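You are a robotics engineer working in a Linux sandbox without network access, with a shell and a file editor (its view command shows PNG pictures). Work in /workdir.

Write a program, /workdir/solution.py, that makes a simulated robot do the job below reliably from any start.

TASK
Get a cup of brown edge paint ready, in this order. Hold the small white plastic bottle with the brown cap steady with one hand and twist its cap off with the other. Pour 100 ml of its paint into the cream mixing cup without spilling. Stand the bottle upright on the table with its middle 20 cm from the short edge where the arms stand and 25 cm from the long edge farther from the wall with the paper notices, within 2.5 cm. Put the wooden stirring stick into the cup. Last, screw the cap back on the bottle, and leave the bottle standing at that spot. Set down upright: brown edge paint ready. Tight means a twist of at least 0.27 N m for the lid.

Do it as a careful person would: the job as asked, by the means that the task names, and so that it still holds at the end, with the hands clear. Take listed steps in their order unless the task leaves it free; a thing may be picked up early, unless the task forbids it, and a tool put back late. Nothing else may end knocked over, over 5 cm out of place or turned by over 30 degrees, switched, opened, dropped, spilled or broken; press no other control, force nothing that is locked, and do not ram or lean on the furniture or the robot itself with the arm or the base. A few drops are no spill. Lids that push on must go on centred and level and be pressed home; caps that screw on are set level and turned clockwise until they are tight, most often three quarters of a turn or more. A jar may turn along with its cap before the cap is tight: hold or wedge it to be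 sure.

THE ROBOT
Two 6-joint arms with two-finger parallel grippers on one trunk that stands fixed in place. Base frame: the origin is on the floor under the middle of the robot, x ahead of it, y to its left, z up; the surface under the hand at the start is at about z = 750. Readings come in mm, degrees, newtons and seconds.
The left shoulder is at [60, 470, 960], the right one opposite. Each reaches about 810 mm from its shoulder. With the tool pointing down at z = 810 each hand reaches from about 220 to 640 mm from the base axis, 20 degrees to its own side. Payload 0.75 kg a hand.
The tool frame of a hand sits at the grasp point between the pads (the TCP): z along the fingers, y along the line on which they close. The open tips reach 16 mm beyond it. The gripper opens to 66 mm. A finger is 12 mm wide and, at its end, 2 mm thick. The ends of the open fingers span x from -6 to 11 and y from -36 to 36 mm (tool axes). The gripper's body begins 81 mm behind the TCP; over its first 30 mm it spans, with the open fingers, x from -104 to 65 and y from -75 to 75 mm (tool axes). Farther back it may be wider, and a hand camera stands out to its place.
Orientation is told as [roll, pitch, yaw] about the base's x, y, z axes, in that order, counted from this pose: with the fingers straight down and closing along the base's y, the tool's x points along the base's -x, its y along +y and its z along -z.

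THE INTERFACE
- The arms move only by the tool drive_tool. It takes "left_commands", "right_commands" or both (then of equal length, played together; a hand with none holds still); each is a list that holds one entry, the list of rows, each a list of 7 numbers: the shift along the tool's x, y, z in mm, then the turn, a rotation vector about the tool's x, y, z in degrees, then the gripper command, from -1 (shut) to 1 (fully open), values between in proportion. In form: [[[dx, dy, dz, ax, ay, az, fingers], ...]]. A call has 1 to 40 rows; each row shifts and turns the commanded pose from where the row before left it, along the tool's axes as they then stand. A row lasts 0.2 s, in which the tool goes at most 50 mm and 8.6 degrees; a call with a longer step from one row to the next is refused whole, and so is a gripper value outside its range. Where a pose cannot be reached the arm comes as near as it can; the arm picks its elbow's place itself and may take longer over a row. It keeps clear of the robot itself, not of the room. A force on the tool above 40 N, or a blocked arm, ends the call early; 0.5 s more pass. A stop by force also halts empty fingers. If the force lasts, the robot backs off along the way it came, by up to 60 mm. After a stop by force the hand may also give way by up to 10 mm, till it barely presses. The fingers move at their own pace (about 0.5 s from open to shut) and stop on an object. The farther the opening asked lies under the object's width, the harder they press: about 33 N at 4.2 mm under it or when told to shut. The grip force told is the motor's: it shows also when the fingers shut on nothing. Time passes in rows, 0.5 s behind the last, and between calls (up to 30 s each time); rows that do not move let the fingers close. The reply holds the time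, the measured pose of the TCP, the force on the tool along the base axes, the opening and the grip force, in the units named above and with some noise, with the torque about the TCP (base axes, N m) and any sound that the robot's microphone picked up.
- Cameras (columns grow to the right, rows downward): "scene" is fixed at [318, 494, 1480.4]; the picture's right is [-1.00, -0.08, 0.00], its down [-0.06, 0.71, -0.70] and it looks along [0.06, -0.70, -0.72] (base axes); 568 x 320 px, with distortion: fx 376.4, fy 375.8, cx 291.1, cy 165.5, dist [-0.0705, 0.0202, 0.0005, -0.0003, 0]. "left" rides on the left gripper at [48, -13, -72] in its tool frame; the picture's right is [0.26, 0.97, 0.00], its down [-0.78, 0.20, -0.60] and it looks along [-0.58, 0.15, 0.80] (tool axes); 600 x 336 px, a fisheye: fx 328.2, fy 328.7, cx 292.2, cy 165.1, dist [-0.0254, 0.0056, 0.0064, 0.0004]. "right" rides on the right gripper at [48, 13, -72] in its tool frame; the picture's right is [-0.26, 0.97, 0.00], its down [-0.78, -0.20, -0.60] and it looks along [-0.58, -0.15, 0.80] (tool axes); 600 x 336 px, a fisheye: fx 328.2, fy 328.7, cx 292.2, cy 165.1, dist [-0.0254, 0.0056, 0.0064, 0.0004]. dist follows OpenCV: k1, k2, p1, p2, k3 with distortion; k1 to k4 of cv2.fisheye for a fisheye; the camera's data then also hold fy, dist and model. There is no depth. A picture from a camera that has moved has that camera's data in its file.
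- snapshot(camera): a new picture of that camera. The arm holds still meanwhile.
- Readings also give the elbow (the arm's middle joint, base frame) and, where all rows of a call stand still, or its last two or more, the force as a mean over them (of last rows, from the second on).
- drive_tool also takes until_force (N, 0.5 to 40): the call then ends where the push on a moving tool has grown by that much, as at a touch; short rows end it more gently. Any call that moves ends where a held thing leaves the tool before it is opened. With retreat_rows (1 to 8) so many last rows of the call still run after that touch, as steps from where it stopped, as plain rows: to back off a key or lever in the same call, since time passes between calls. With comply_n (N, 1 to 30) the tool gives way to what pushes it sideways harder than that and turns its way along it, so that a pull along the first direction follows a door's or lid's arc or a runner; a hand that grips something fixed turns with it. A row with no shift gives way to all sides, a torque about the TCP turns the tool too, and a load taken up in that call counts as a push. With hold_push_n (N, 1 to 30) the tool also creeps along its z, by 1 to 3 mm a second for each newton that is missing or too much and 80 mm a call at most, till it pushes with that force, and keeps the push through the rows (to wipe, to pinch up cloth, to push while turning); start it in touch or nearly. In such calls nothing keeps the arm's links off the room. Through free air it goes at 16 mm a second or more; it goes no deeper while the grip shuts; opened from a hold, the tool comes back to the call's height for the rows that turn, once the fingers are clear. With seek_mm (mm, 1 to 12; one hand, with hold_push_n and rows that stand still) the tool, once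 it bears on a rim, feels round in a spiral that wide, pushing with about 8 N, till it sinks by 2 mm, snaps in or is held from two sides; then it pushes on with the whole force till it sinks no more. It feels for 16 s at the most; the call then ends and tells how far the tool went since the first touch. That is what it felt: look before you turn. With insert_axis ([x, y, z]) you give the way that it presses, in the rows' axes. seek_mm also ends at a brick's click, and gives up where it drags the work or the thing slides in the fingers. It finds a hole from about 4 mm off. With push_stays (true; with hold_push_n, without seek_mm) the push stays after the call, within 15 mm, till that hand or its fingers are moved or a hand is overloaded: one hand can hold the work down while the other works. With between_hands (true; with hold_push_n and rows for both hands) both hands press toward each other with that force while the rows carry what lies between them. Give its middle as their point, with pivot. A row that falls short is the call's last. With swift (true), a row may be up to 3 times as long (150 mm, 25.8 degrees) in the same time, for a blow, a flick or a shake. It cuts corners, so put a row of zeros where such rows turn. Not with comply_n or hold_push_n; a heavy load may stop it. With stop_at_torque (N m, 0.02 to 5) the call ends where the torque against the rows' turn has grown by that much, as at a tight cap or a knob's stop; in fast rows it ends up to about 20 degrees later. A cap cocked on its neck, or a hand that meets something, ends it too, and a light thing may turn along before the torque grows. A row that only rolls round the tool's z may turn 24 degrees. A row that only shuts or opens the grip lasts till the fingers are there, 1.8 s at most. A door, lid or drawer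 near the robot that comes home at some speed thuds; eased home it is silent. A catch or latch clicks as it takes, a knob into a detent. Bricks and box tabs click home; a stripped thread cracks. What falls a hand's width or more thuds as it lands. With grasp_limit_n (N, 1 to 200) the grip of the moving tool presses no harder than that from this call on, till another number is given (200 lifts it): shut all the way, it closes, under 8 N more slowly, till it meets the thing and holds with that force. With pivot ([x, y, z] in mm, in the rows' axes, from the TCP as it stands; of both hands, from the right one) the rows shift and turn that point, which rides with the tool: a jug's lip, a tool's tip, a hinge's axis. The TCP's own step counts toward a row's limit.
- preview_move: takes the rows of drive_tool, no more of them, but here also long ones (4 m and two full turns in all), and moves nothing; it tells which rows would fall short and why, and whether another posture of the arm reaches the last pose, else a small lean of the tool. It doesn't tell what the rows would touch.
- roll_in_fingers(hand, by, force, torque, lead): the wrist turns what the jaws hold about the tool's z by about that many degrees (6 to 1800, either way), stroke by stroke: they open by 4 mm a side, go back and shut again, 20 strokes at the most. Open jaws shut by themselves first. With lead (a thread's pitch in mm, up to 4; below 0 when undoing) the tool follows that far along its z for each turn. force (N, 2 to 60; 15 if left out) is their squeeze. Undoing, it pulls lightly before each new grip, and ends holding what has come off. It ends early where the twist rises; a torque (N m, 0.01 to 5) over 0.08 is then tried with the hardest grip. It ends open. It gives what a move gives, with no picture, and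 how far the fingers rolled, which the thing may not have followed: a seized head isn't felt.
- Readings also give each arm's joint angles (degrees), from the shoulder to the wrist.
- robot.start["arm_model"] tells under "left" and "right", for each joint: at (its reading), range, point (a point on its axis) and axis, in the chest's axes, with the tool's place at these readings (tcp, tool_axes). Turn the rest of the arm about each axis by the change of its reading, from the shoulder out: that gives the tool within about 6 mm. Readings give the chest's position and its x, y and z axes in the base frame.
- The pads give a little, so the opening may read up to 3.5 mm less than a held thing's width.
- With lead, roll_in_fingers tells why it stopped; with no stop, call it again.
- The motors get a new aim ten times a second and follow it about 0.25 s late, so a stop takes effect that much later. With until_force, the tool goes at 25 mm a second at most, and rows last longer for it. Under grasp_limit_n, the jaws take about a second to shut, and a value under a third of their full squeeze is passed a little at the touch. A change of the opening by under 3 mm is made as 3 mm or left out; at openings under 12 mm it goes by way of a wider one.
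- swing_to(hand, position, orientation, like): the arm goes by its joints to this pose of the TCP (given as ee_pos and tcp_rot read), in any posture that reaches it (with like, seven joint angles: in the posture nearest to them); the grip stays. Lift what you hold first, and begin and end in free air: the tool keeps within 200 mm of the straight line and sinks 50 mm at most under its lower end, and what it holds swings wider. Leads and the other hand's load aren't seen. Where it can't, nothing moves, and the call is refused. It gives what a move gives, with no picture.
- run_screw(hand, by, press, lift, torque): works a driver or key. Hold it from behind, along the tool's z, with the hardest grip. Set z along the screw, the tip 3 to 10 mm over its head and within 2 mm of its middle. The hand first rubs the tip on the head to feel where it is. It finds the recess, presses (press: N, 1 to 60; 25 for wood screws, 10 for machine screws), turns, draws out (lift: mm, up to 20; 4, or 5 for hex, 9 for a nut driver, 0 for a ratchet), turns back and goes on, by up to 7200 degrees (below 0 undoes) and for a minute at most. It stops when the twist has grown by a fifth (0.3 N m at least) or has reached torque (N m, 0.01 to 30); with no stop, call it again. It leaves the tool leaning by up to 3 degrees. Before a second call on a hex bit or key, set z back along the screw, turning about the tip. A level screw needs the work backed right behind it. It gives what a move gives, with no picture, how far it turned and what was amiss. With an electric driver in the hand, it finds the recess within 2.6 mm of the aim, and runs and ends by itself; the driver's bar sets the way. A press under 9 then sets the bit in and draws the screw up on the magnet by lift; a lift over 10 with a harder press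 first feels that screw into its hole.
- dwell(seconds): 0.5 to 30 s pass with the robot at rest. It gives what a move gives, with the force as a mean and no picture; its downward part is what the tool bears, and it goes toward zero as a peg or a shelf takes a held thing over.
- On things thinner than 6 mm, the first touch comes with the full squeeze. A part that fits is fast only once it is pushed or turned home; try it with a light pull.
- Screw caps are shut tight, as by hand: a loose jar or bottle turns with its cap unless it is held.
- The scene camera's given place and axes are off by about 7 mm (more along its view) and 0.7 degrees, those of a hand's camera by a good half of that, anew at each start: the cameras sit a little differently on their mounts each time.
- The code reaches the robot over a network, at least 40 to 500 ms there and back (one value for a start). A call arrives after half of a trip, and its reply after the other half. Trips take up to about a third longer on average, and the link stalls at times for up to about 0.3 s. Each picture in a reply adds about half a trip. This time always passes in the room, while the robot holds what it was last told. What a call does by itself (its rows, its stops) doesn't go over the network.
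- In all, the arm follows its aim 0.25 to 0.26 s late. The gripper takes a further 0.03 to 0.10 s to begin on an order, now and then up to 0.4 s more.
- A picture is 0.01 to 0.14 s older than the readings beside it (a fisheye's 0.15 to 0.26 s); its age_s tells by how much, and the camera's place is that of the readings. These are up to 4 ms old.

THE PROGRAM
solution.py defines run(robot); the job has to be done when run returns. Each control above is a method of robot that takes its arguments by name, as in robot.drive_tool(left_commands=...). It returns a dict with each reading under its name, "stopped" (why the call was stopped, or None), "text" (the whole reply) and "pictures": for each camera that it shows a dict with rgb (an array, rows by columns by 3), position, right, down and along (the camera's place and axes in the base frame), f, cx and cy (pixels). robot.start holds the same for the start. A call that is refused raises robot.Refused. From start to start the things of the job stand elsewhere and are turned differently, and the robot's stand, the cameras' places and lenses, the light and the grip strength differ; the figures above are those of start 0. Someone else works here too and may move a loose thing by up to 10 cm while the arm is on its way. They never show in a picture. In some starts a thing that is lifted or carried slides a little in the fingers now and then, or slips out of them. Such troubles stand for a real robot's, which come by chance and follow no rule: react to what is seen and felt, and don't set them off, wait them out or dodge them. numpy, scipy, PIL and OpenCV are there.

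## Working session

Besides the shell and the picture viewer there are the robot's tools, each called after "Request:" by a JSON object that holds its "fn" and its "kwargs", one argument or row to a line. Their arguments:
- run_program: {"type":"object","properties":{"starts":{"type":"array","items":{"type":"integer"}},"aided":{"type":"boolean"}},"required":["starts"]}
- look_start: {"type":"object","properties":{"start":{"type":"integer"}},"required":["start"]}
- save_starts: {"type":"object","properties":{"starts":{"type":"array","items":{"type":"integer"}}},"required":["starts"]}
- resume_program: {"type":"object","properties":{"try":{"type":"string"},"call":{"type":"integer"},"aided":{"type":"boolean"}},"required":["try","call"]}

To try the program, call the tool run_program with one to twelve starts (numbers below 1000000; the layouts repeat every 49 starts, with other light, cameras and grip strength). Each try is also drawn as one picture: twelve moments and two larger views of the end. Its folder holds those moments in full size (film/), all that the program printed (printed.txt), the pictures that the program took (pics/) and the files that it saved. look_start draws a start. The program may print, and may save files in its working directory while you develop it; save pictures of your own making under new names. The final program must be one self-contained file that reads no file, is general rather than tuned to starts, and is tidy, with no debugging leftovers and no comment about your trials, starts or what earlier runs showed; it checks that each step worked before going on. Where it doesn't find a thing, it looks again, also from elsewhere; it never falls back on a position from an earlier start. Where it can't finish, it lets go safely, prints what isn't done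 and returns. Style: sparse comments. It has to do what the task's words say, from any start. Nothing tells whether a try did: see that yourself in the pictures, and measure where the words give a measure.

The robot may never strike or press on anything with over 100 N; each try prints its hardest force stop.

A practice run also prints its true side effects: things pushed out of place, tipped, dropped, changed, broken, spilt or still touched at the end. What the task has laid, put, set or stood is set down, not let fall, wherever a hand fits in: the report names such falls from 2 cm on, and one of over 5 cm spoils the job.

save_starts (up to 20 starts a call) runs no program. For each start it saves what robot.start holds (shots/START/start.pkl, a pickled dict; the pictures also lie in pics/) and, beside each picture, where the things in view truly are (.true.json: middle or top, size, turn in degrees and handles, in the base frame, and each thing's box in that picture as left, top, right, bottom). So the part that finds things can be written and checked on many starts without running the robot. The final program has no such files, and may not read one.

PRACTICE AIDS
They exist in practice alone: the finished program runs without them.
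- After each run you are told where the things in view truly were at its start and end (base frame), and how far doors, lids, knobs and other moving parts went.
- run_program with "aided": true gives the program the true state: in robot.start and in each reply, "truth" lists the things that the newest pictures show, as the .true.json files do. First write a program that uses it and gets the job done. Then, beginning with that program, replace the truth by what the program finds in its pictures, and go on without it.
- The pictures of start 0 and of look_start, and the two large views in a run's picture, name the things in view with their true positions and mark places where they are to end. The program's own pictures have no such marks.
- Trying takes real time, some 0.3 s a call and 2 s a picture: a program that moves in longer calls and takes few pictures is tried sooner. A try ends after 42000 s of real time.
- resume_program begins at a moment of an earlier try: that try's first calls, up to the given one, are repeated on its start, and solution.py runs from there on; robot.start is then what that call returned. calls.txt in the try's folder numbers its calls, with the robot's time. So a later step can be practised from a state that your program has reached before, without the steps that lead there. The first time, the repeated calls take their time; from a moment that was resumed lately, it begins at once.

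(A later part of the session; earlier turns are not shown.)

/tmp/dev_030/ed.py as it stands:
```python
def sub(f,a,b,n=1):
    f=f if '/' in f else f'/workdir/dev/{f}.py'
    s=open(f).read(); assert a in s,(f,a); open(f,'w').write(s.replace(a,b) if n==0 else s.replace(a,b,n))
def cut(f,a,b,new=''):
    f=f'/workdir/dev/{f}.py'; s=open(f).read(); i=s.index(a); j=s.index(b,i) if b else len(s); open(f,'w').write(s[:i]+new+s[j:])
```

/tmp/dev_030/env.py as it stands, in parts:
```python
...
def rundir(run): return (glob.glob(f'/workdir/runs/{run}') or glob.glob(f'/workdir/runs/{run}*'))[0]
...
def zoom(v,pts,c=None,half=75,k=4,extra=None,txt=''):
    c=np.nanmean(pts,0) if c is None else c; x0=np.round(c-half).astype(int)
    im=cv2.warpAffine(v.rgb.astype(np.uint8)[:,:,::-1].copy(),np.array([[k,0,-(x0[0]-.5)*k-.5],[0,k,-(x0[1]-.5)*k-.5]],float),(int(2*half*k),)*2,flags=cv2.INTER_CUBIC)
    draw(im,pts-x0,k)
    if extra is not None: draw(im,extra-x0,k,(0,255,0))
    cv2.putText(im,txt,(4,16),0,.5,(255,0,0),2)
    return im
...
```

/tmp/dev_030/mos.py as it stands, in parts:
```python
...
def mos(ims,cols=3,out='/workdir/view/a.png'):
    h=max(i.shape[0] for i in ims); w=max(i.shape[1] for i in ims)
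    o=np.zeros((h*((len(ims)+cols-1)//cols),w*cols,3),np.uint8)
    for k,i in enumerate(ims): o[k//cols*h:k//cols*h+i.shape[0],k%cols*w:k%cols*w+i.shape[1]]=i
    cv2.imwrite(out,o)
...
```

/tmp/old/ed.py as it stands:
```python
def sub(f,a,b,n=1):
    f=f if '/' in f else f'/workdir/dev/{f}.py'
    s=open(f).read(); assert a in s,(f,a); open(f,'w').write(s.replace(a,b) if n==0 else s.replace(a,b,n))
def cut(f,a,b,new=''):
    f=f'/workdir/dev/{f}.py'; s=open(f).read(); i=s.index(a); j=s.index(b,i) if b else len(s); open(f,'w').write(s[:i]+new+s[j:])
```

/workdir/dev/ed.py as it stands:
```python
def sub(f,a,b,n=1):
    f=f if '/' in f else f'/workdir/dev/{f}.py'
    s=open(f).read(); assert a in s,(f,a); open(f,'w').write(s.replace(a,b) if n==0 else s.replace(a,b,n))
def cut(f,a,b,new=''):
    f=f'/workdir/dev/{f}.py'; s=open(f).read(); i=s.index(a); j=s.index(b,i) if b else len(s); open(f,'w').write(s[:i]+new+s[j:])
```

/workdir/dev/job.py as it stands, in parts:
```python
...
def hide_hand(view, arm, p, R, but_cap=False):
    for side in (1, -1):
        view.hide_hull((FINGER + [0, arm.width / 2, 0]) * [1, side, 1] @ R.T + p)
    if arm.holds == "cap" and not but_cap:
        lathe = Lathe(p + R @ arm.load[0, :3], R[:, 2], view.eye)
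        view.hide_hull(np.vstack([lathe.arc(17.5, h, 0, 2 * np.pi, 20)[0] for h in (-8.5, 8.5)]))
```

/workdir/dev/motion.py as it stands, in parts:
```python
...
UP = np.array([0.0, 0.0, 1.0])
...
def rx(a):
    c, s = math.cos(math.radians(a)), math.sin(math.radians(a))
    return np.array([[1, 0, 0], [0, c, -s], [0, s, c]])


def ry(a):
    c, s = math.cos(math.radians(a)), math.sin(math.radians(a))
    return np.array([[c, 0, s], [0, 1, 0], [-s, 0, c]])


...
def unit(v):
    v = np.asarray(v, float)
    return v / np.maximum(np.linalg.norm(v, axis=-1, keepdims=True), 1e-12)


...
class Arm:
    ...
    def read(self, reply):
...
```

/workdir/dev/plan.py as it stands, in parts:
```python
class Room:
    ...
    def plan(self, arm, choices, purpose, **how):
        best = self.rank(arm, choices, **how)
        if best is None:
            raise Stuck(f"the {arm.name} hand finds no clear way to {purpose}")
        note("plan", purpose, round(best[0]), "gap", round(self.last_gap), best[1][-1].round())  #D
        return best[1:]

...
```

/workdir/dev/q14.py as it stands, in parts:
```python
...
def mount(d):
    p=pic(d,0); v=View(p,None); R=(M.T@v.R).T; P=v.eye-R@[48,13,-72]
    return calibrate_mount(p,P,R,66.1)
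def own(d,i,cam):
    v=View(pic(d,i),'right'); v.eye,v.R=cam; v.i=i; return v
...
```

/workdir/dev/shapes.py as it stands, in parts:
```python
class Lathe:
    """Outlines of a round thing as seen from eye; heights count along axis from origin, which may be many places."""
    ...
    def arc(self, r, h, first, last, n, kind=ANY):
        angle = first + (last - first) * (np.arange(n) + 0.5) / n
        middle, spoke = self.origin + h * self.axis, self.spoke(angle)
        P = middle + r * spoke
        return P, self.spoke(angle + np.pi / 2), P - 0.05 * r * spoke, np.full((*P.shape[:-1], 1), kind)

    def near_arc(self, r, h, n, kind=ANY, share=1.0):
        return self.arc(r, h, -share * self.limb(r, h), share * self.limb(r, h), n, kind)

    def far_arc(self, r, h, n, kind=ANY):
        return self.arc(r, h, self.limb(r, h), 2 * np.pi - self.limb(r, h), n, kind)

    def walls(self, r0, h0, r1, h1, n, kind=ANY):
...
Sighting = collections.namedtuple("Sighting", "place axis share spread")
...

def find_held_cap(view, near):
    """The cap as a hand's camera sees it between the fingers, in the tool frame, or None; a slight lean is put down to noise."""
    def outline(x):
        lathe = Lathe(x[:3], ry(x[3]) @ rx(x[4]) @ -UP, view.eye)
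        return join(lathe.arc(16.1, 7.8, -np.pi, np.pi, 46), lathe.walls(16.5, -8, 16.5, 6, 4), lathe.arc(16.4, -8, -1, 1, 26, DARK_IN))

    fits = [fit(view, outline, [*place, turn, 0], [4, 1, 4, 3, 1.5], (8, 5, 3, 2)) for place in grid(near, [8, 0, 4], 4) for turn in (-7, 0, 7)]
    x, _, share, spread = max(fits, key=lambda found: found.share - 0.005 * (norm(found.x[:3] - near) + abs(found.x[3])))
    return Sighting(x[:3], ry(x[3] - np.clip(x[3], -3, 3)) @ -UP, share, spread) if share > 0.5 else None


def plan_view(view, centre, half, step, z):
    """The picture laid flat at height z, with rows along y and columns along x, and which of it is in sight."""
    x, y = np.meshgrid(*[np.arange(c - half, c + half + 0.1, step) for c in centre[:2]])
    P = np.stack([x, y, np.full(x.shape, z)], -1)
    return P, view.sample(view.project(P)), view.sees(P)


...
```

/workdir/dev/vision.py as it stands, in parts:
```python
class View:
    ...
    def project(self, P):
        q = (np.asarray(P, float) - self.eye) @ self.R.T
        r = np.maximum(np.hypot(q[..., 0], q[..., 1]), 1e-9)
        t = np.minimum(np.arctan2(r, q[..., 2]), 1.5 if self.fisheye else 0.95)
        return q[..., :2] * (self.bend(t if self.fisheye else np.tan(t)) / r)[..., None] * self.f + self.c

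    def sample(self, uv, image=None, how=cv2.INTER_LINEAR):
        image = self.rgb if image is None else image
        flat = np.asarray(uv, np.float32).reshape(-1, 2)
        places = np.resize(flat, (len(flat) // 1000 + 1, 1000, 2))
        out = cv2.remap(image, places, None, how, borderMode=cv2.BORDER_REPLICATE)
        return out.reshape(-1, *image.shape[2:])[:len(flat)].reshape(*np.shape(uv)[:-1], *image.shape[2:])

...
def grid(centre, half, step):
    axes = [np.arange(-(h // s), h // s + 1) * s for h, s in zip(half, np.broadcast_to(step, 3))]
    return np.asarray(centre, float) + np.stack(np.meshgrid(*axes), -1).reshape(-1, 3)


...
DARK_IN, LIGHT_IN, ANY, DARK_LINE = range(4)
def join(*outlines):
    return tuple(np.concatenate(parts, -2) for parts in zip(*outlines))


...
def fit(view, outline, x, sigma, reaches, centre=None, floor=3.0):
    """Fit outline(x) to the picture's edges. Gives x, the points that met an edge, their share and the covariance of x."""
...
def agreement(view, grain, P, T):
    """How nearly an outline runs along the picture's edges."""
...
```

View /workdir/view/a.png

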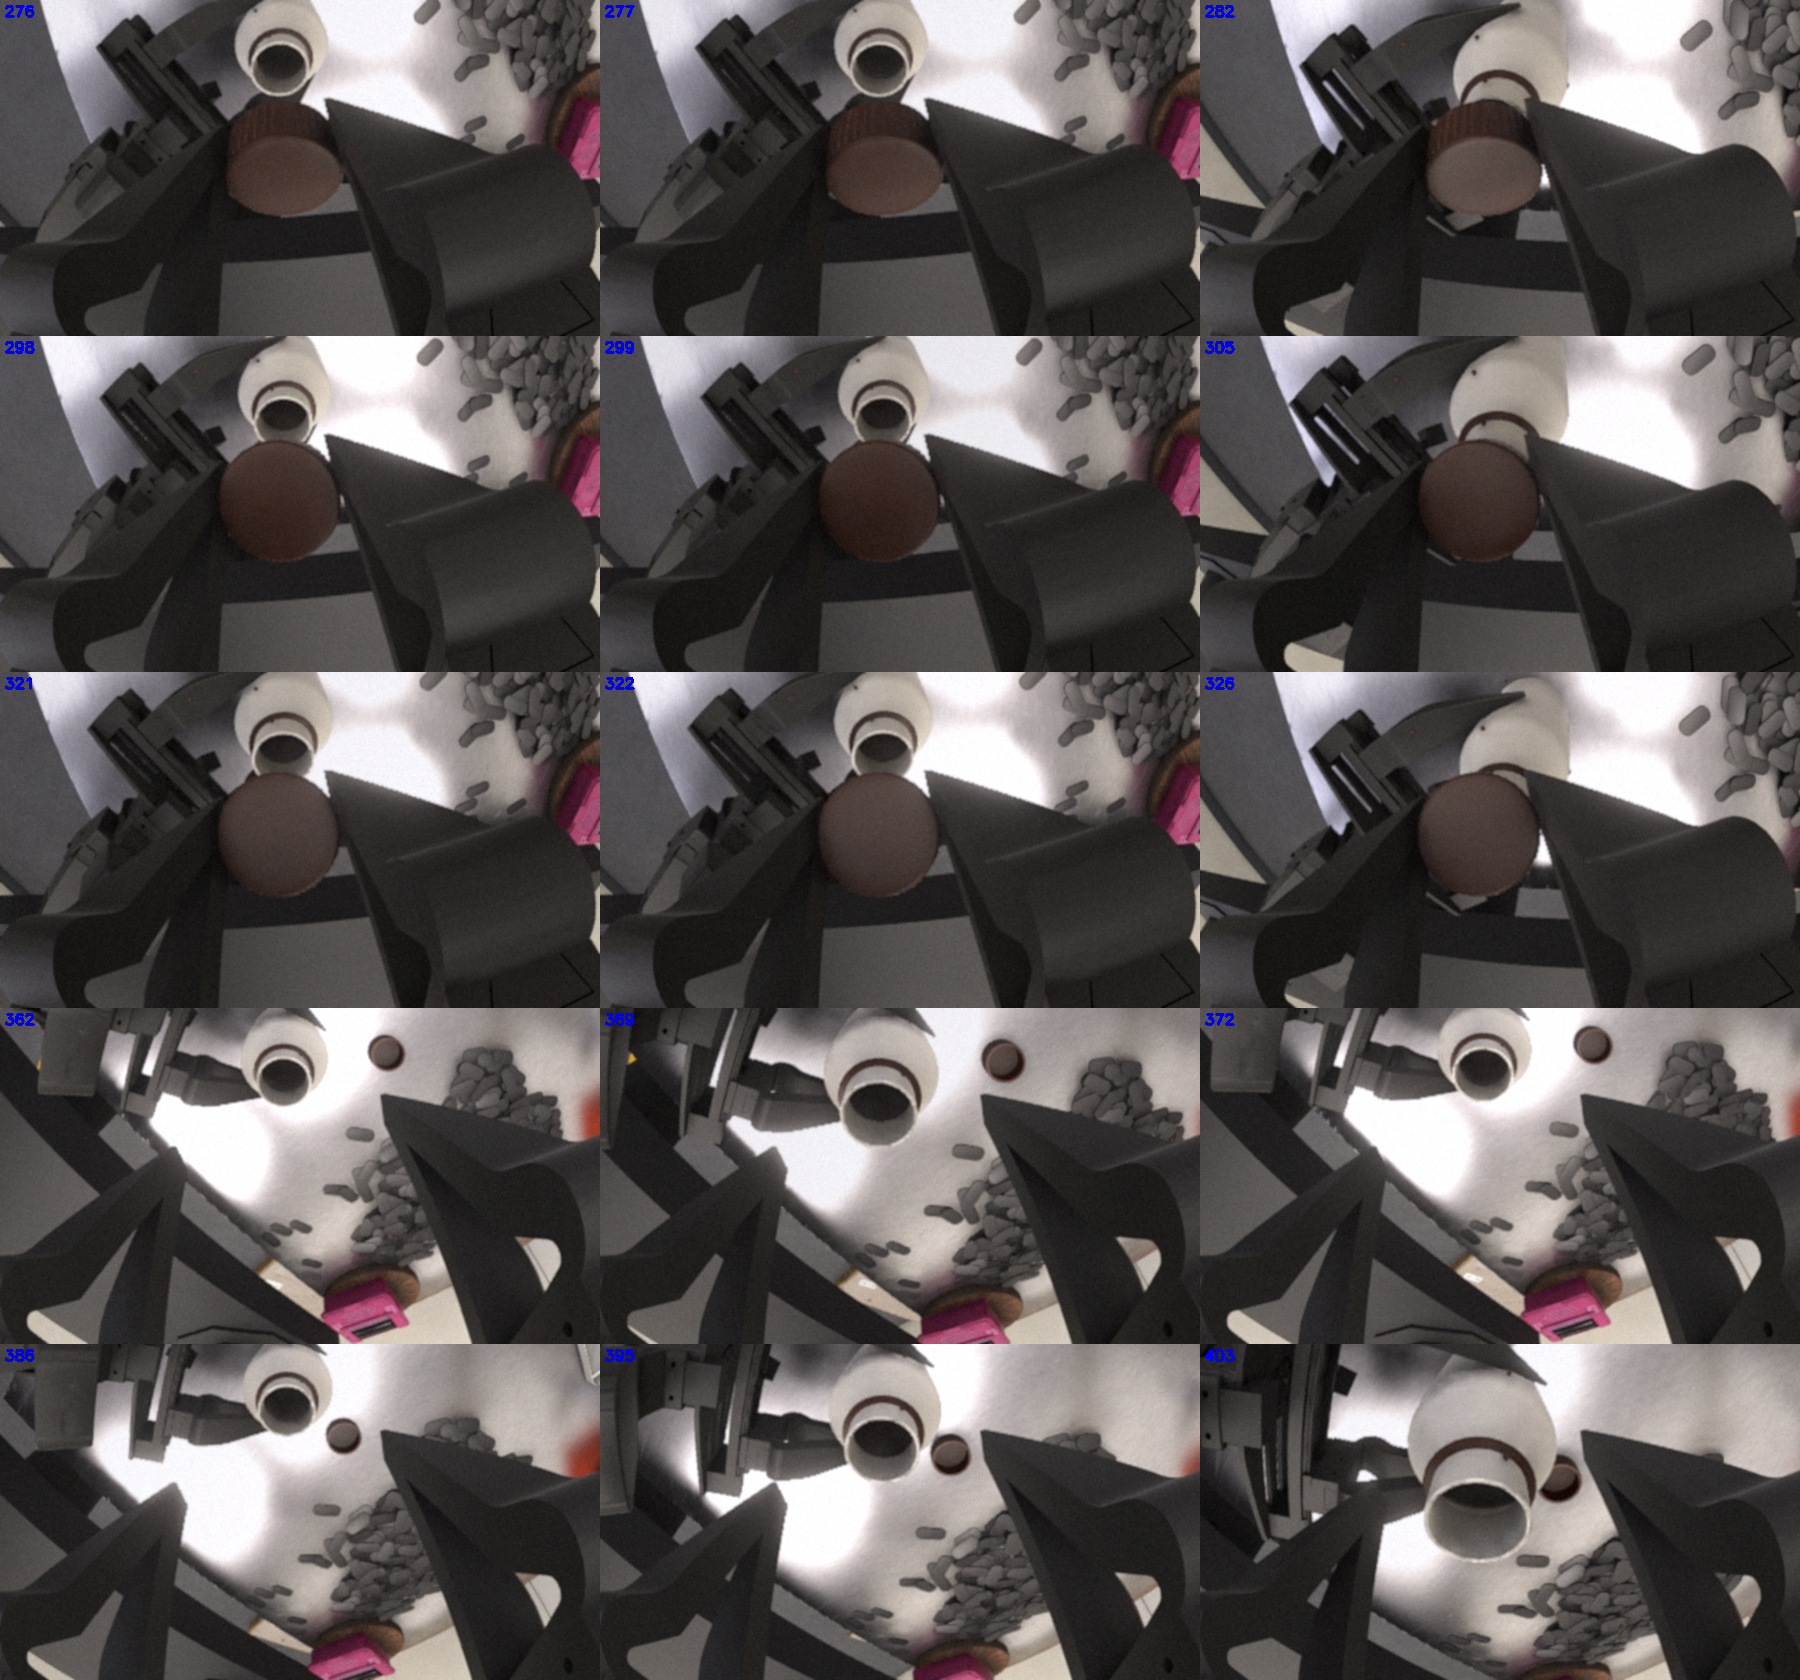

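```bash
cd /workdir && cat dev/q14.py; export OMP_NUM_THREADS=1; python dev/q14.py 046_start24548 175 193 276 298 321 2>&1 | tail -20
```

```text
PARTS=['motion','body','vision','shapes']; exec(open('/workdir/dev/env.py').read())
import json
def pic(d,i):
    f=glob.glob(f'{d}/pics/{int(i):03d}_right.png')[-1]; p=json.load(open(f[:-3]+'json')); p['rgb']=cv2.imread(f)[:,:,::-1]; return p
M=np.array([[-0.26,0.97,0],[-0.78,-0.20,-0.60],[-0.58,-0.15,0.80]]); u,_,vt=np.linalg.svd(M); M=u@vt
def mount(d):
    p=pic(d,0); v=View(p,None); R=(M.T@v.R).T; P=v.eye-R@[48,13,-72]
    return calibrate_mount(p,P,R,66.1)
def own(d,i,cam):
    v=View(pic(d,i),'right'); v.eye,v.R=cam; v.i=i; return v
if __name__=='__main__':
  d=rundir(sys.argv[1]); cam=mount(d); ims=[]
  for i in sys.argv[2:]:
    v=own(d,i,cam)
    def outline(x):
        lathe=Lathe(x[:3],ry(x[3])@rx(x[4])@-UP,v.eye)
        return join(cap_outline(lathe),lathe.near_arc(16.4,-8,26,DARK_IN,0.8),lathe.near_arc(16.1,7.8,20,ANY,0.8))
    fits=[fit(v,outline,[a,0,b,t,0],[6,2,6,10,2],(8,5,3,2)) for a in(0,-4,-8) for b in (3,7,11) for t in(-10,0,10)]
    f=max(fits,key=lambda f:f.share); print(i,f.x,round(f.share,2),np.sqrt(np.diag(f.spread)))
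    ims.append(zoom(v,v.project(outline(f.x)[0]),half=75,k=3,txt=str(i)))
  mos(ims,4)
175 [  0.52   0.49   9.03 -24.01   4.72] 0.9 [0.26 0.17 0.51 0.4  0.33]
193 [0.16 0.2  4.98 1.92 0.57] 0.84 [0.2  0.12 0.34 0.53 0.97]
276 [-3.92  0.17  6.67 13.31  2.12] 0.65 [0.34 0.14 0.45 0.68 0.98]
298 [ -1.24   0.54   3.42 -25.37   1.06] 0.68 [0.29 0.15 0.42 1.84 1.45]
321 [ -1.57  -0.75   7.4  -24.69   6.75] 0.8 [0.25 0.18 0.5  0.48 0.28]
```

```bash
cd /workdir && grep -h "cap in hand" runs/036*/notes.txt runs/037*/notes.txt | cut -c1-200; ls runs/046_start24548/pics | grep right.png | tr '\n' ' '
```

```text
#297 383s cap in hand (([-2.84,  0.15,  9.03]), np.float64(1.1001553550250323), np.float64(0.8284883720930233)) [ 0.02 -0.1   7.69]
#277 341s cap in hand (([1.33, 0.24, 6.1 ]), np.float64(-0.0), np.float64(0.7503828483920368)) [0.5  0.3  7.25]
#293 410s cap in hand (([-0.25, -0.01,  9.67]), np.float64(0.3191063053464724), np.float64(0.872093023255814)) [0.32 0.16 6.07]
#254 415s cap in hand (([0.53, 0.14, 6.87]), np.float64(-0.0), np.float64(0.7946026986506748)) [0.81 0.4  5.95]
#289 344s cap in hand (([-7.64,  0.01,  8.77]), np.float64(0.14385646891880063), np.float64(0.7848837209302326)) [ 0.02 -0.1   7.69]
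000_right.png 032_right.png 037_right.png 040_right.png 043_right.png 072_right.png 080_right.png 091_right.png 096_right.png 106_right.png 113_right.png 122_right.png 127_right.png 137_right.png 139_right.png 141_right.png 143_right.png 146_right.png 148_right.png 150_right.png 152_right.png 154_right.png 156_right.png 158_right.png 160_right.png 163_right.png 165_right.png 167_right.png 169_right.png 171_right.png 173_right.png 175_right.png 177_right.png 179_right.png 181_right.png 184_right.png 186_right.png 188_right.png 191_right.png 192_right.png 193_right.png 276_right.png 277_right.png 282_right.png 298_right.png 299_right.png 305_right.png 321_right.png 322_right.png 326_right.png 362_right.png 369_right.png 372_right.png 386_right.png 395_right.png 403_right.png 419_right.png 
```

```bash
cd /workdir && export OMP_NUM_THREADS=1; cat > dev/q24.py <<'EOF'
exec(open('/workdir/dev/q14.py').read().split("if __name__")[0])
d=rundir(sys.argv[1]); cam=mount(d); ims=[]
class A: width=32; holds='cap'
exec(open('/workdir/dev/plan.py').read().split('class Room')[0])
for i in sys.argv[2:]:
    v=own(d,i,cam); hide_hand(v,A,np.zeros(3),np.eye(3),True)
    f=find_held_cap(v,np.array([0,0,7.]))
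    print(i,f and (f.place,round(math.degrees(math.asin(-f.axis[0])),1),round(f.share,2)))
    P=np.zeros((1,3))
    if f:
        l=Lathe(f.place,f.axis,v.eye); P=np.vstack([l.arc(16.1,7.8,-np.pi,np.pi,46)[0],l.arc(16.4,-8,-1,1,26)[0]])
    v.rgb=np.clip(v.rgb*1.8,0,255)
    ims.append(zoom(v,v.project(P),c=v.project(np.array([0,0,4.])),half=85,k=2.6,txt=str(i)))
mos(ims,4)
EOF
python dev/q24.py 046_start24548 106 113 122 127 137 160 193 276 282 298 321 326; cat dev/mos.py
```

```text
import sys,cv2,numpy as np,glob,os
def mos(ims,cols=3,out='/workdir/view/a.png'):
    h=max(i.shape[0] for i in ims); w=max(i.shape[1] for i in ims)
    o=np.zeros((h*((len(ims)+cols-1)//cols),w*cols,3),np.uint8)
    for k,i in enumerate(ims): o[k//cols*h:k//cols*h+i.shape[0],k%cols*w:k%cols*w+i.shape[1]]=i
    cv2.imwrite(out,o)
if __name__=='__main__':
    ims=[]
    for f in sys.argv[2:]:
        im=cv2.imread(f); cv2.putText(im,os.path.basename(f)[:-4],(5,18),0,0.55,(0,0,255),2); ims.append(im)
    mos(ims,int(sys.argv[1]))Traceback (most recent call last):
  File "/workdir/dev/q24.py", line 6, in <module>
    v=own(d,i,cam); hide_hand(v,A,np.zeros(3),np.eye(3),True)
                    ^^^^^^^^^
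NameError: name 'hide_hand' is not defined
```

View /workdir/view/a.png

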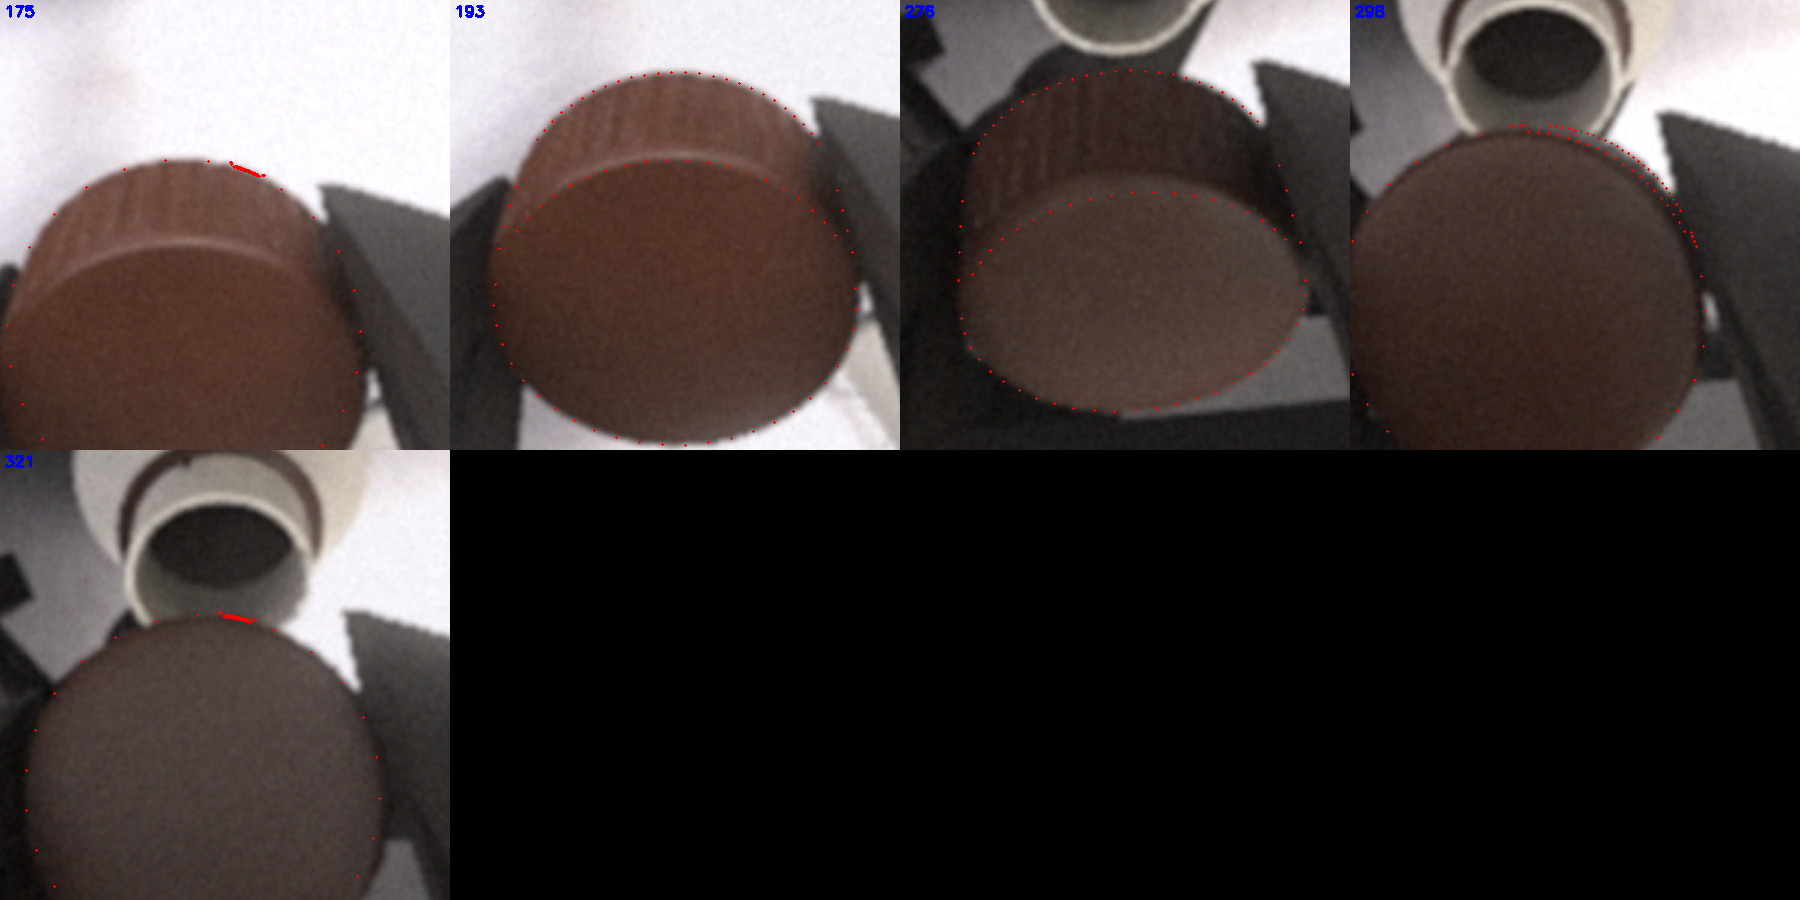

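```bash
cd /workdir && export OMP_NUM_THREADS=1; grep -n "def hide_hand" dev/*.py; sed -i "s#^exec(open('/workdir/dev/plan.py').*#exec('def hide_hand'+open('/workdir/dev/job.py').read().split('def hide_hand')[1])#" dev/q24.py; python dev/q24.py 046_start24548 106 113 122 127 137 160 193 276 282 298 321 326
```

```text
dev/job.py:308:def hide_hand(view, arm, p, R, but_cap=False):
106 (array([0.62, 0.1 , 4.42]), -0.0, np.float64(0.73))
113 (array([0.15, 0.23, 5.01]), -0.0, np.float64(0.88))
122 (array([0.16, 0.24, 4.97]), -0.0, np.float64(0.88))
127 (array([0.16, 0.24, 4.99]), -0.0, np.float64(0.91))
137 (array([0.2 , 0.25, 4.92]), -0.0, np.float64(0.89))
160 (array([0.15, 0.21, 4.99]), -0.0, np.float64(0.88))
193 (array([0.15, 0.23, 4.99]), -0.0, np.float64(0.9))
276 (array([-2.2 ,  0.55,  2.48]), 0.6, np.float64(0.61))
282 (array([-4.33,  0.19,  7.45]), 4.6, np.float64(0.7))
298 (array([-3.92, -0.85,  5.24]), 0.5, np.float64(0.66))
321 (array([-1.99, -0.71,  3.69]), -1.0, np.float64(0.71))
326 (array([-2.36, -0.6 ,  4.3 ]), -0.7, np.float64(0.7))
```

View /workdir/view/a.png

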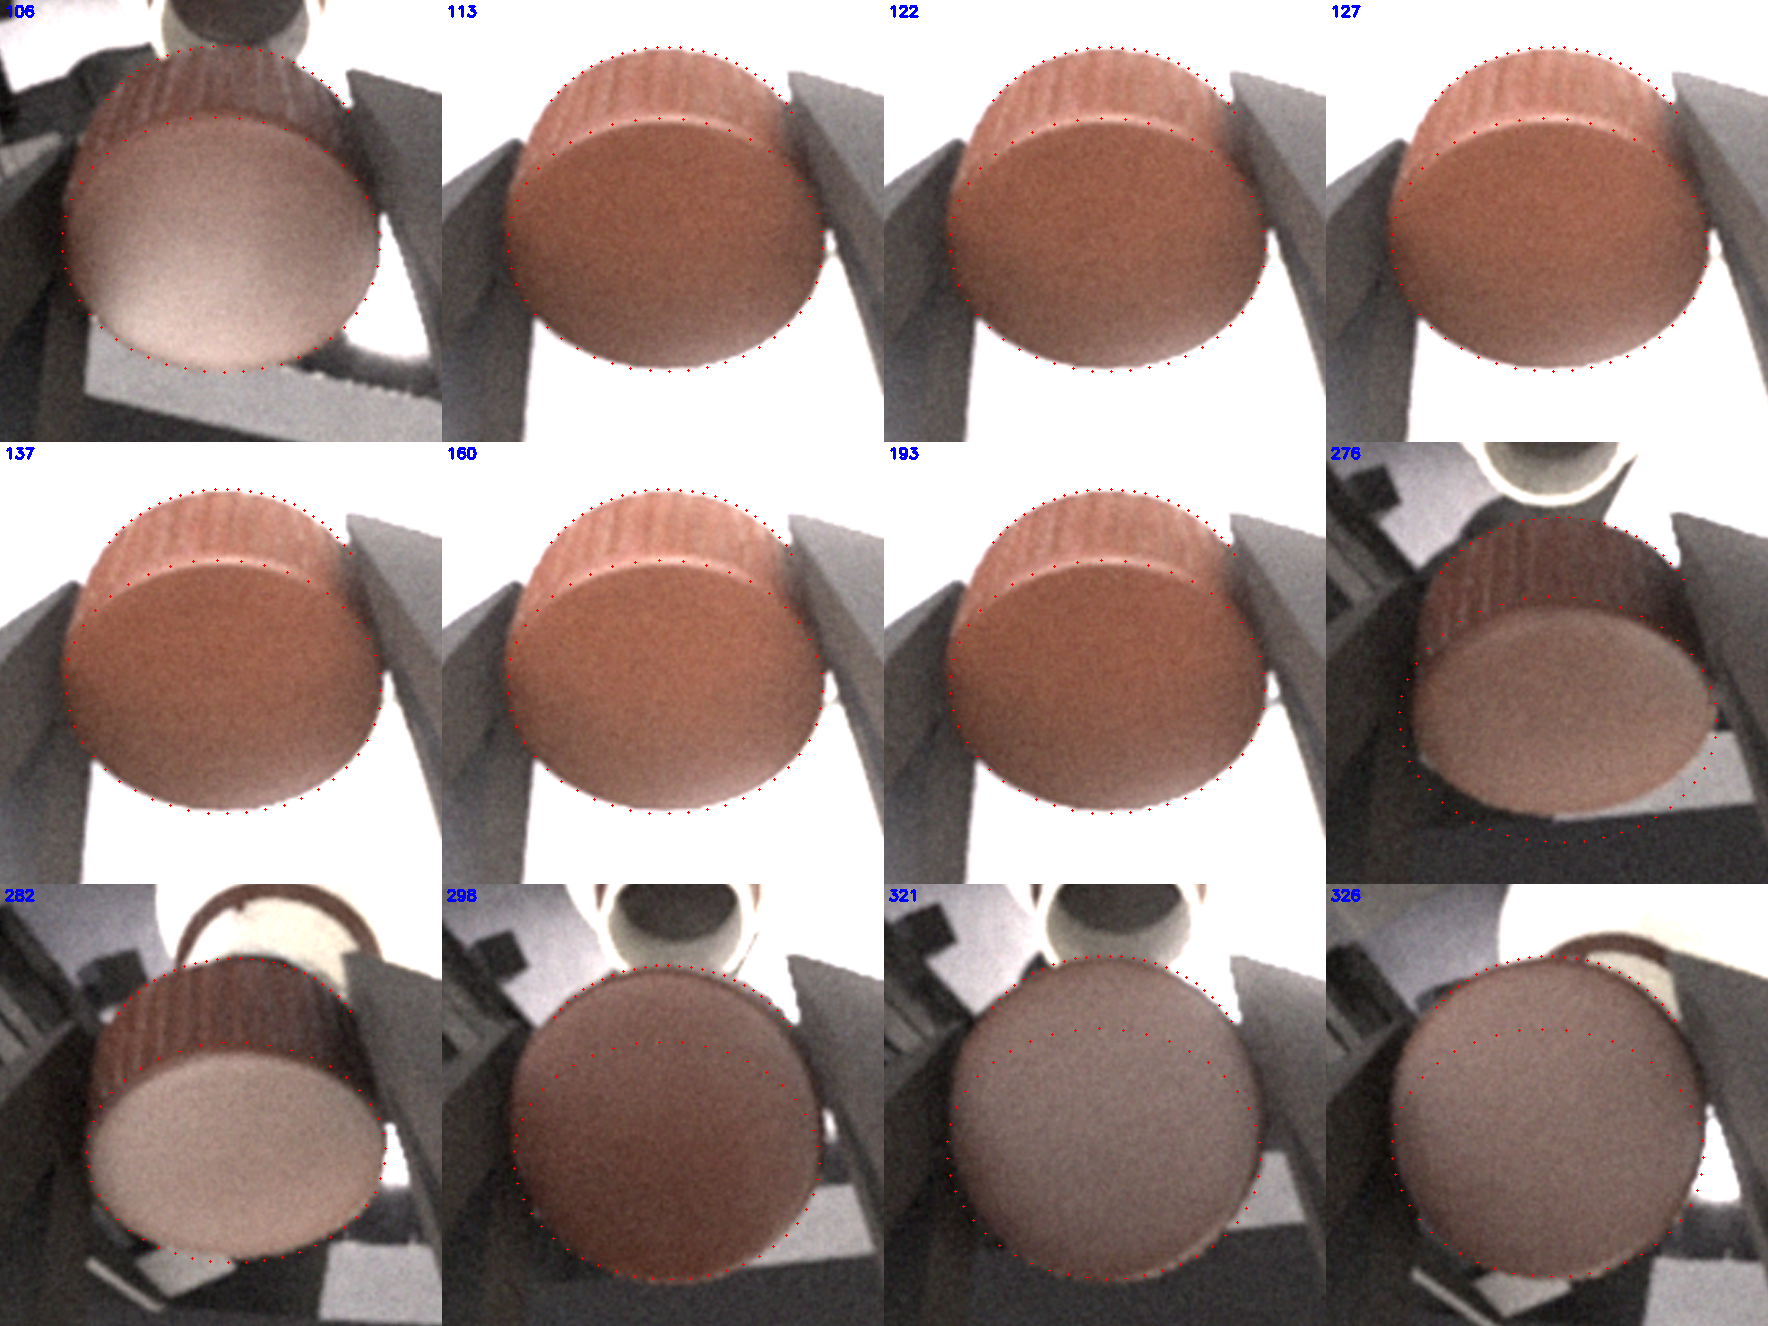

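```bash
cd /workdir && export OMP_NUM_THREADS=1; python - <<'EOF'
import sys; sys.path.insert(0,'dev')
from ed import *
cut('shapes','def find_held_cap(','def plan_view(','''def held_cap_outline(lathe):
    """The rim of the cap's top, then its silhouette."""
    top = lathe.arc(16.1, 7.8, -np.pi, np.pi, 40)
    if lathe.sight[1] < 18:
        return join(top, top)
    return join(top, lathe.far_arc(16.1, 7.8, 20), lathe.walls(16.5, -8, 16.5, 7, 2), lathe.near_arc(16.4, -8, 16, DARK_IN, 0.9))


def find_held_cap(view):
    """The cap as a hand's camera sees it between the fingers, in the tool frame, or None."""
    red = cv2.GaussianBlur(np.log((view.rgb[..., 0] + 12) / (view.rgb[..., 1:].mean(-1) + 12)), (0, 0), 1.5)
    red = np.clip((red - np.median(red)) / 0.12, 0, 1)
    grain = view.grain(1.5)

    def scores(places, axis, sight=None):
        P, T, inner, _ = held_cap_outline(Lathe(places, axis, view.eye, sight))
        uv = view.project(P[..., 40:, :])
        normal = unit(view.project((P + 0.1 * T)[..., 40:, :]) - uv)[..., ::-1] * [1, -1]
        normal *= np.sign(((view.project(places)[..., None, :] - uv) * normal).sum(-1, keepdims=True))
        step = np.mean([view.sample(uv + t * normal, red) - view.sample(uv - t * normal, red) for t in (2.5, 6)], (0, -1))
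        return step + agreement(view, grain, P, T)

    places, starts, best = grid([0, 0, 7], [12, 0, 10], 1.0), [], None
    for turn in range(-54, 46, 3):
        score = scores(places, ry(turn) @ -UP)
        starts.append((score.max(), *places[score.argmax()], turn, 0))
    for _, *x in sorted(starts)[-4:]:
        sight = Lathe(x[:3], ry(x[3]) @ -UP, view.eye).sight
        x, _, share, spread = fit(view, lambda x: held_cap_outline(Lathe(x[:3], ry(x[3]) @ rx(x[4]) @ -UP, view.eye, sight)), x, [2, 1, 2, 3, 1.5], (3, 2))
        score = scores(x[:3], ry(x[3]) @ rx(x[4]) @ -UP, sight)
        if not best or score > best[0]:
            best = score, Sighting(x[:3], ry(x[3]) @ -UP, share, spread)
    find_held_cap.score = best[0]  #D
    return best[1] if best[0] > 0.6 else None


''')
s=open('dev/q24.py').read().replace("find_held_cap(v,np.array([0,0,7.]))","find_held_cap(v)").replace("round(f.share,2)))","round(f.share,2)),round(find_held_cap.score,2))")
open('dev/q24.py','w').write(s)
EOF
time python dev/q24.py 046_start24548 106 113 193 276 277 282 298 299 305 321 322 326
```

```text
106 (array([0.59, 0.15, 4.41]), 0.2, np.float64(0.74)) 1.36
113 (array([0.17, 0.23, 4.98]), 1.8, np.float64(0.86)) 1.6
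193 (array([0.18, 0.25, 4.97]), 2.1, np.float64(0.85)) 1.62
276 (array([-4.11, -0.18,  7.51]), 8.1, np.float64(0.61)) 1.57
277 (array([-4.18, -0.19,  7.56]), 8.2, np.float64(0.62)) 1.56
282 (array([-4.24,  0.21,  7.32]), 8.5, np.float64(0.68)) 1.43
298 (array([-2.63, -0.02,  3.25]), -42.5, np.float64(0.65)) 1.55
299 (array([-2.58,  0.05,  3.22]), -42.7, np.float64(0.66)) 1.56
305 (array([-2.47,  0.14,  3.01]), -41.2, np.float64(0.61)) 1.52
321 (array([-1.01,  0.19,  2.43]), -41.9, np.float64(0.64)) 1.42
322 (array([-0.78,  0.19,  1.88]), -42.2, np.float64(0.64)) 1.46
326 (array([-1.06,  0.25,  2.07]), -43.0, np.float64(0.59)) 1.42
real	0m6.959s
user	0m6.848s
sys	0m0.124s
```

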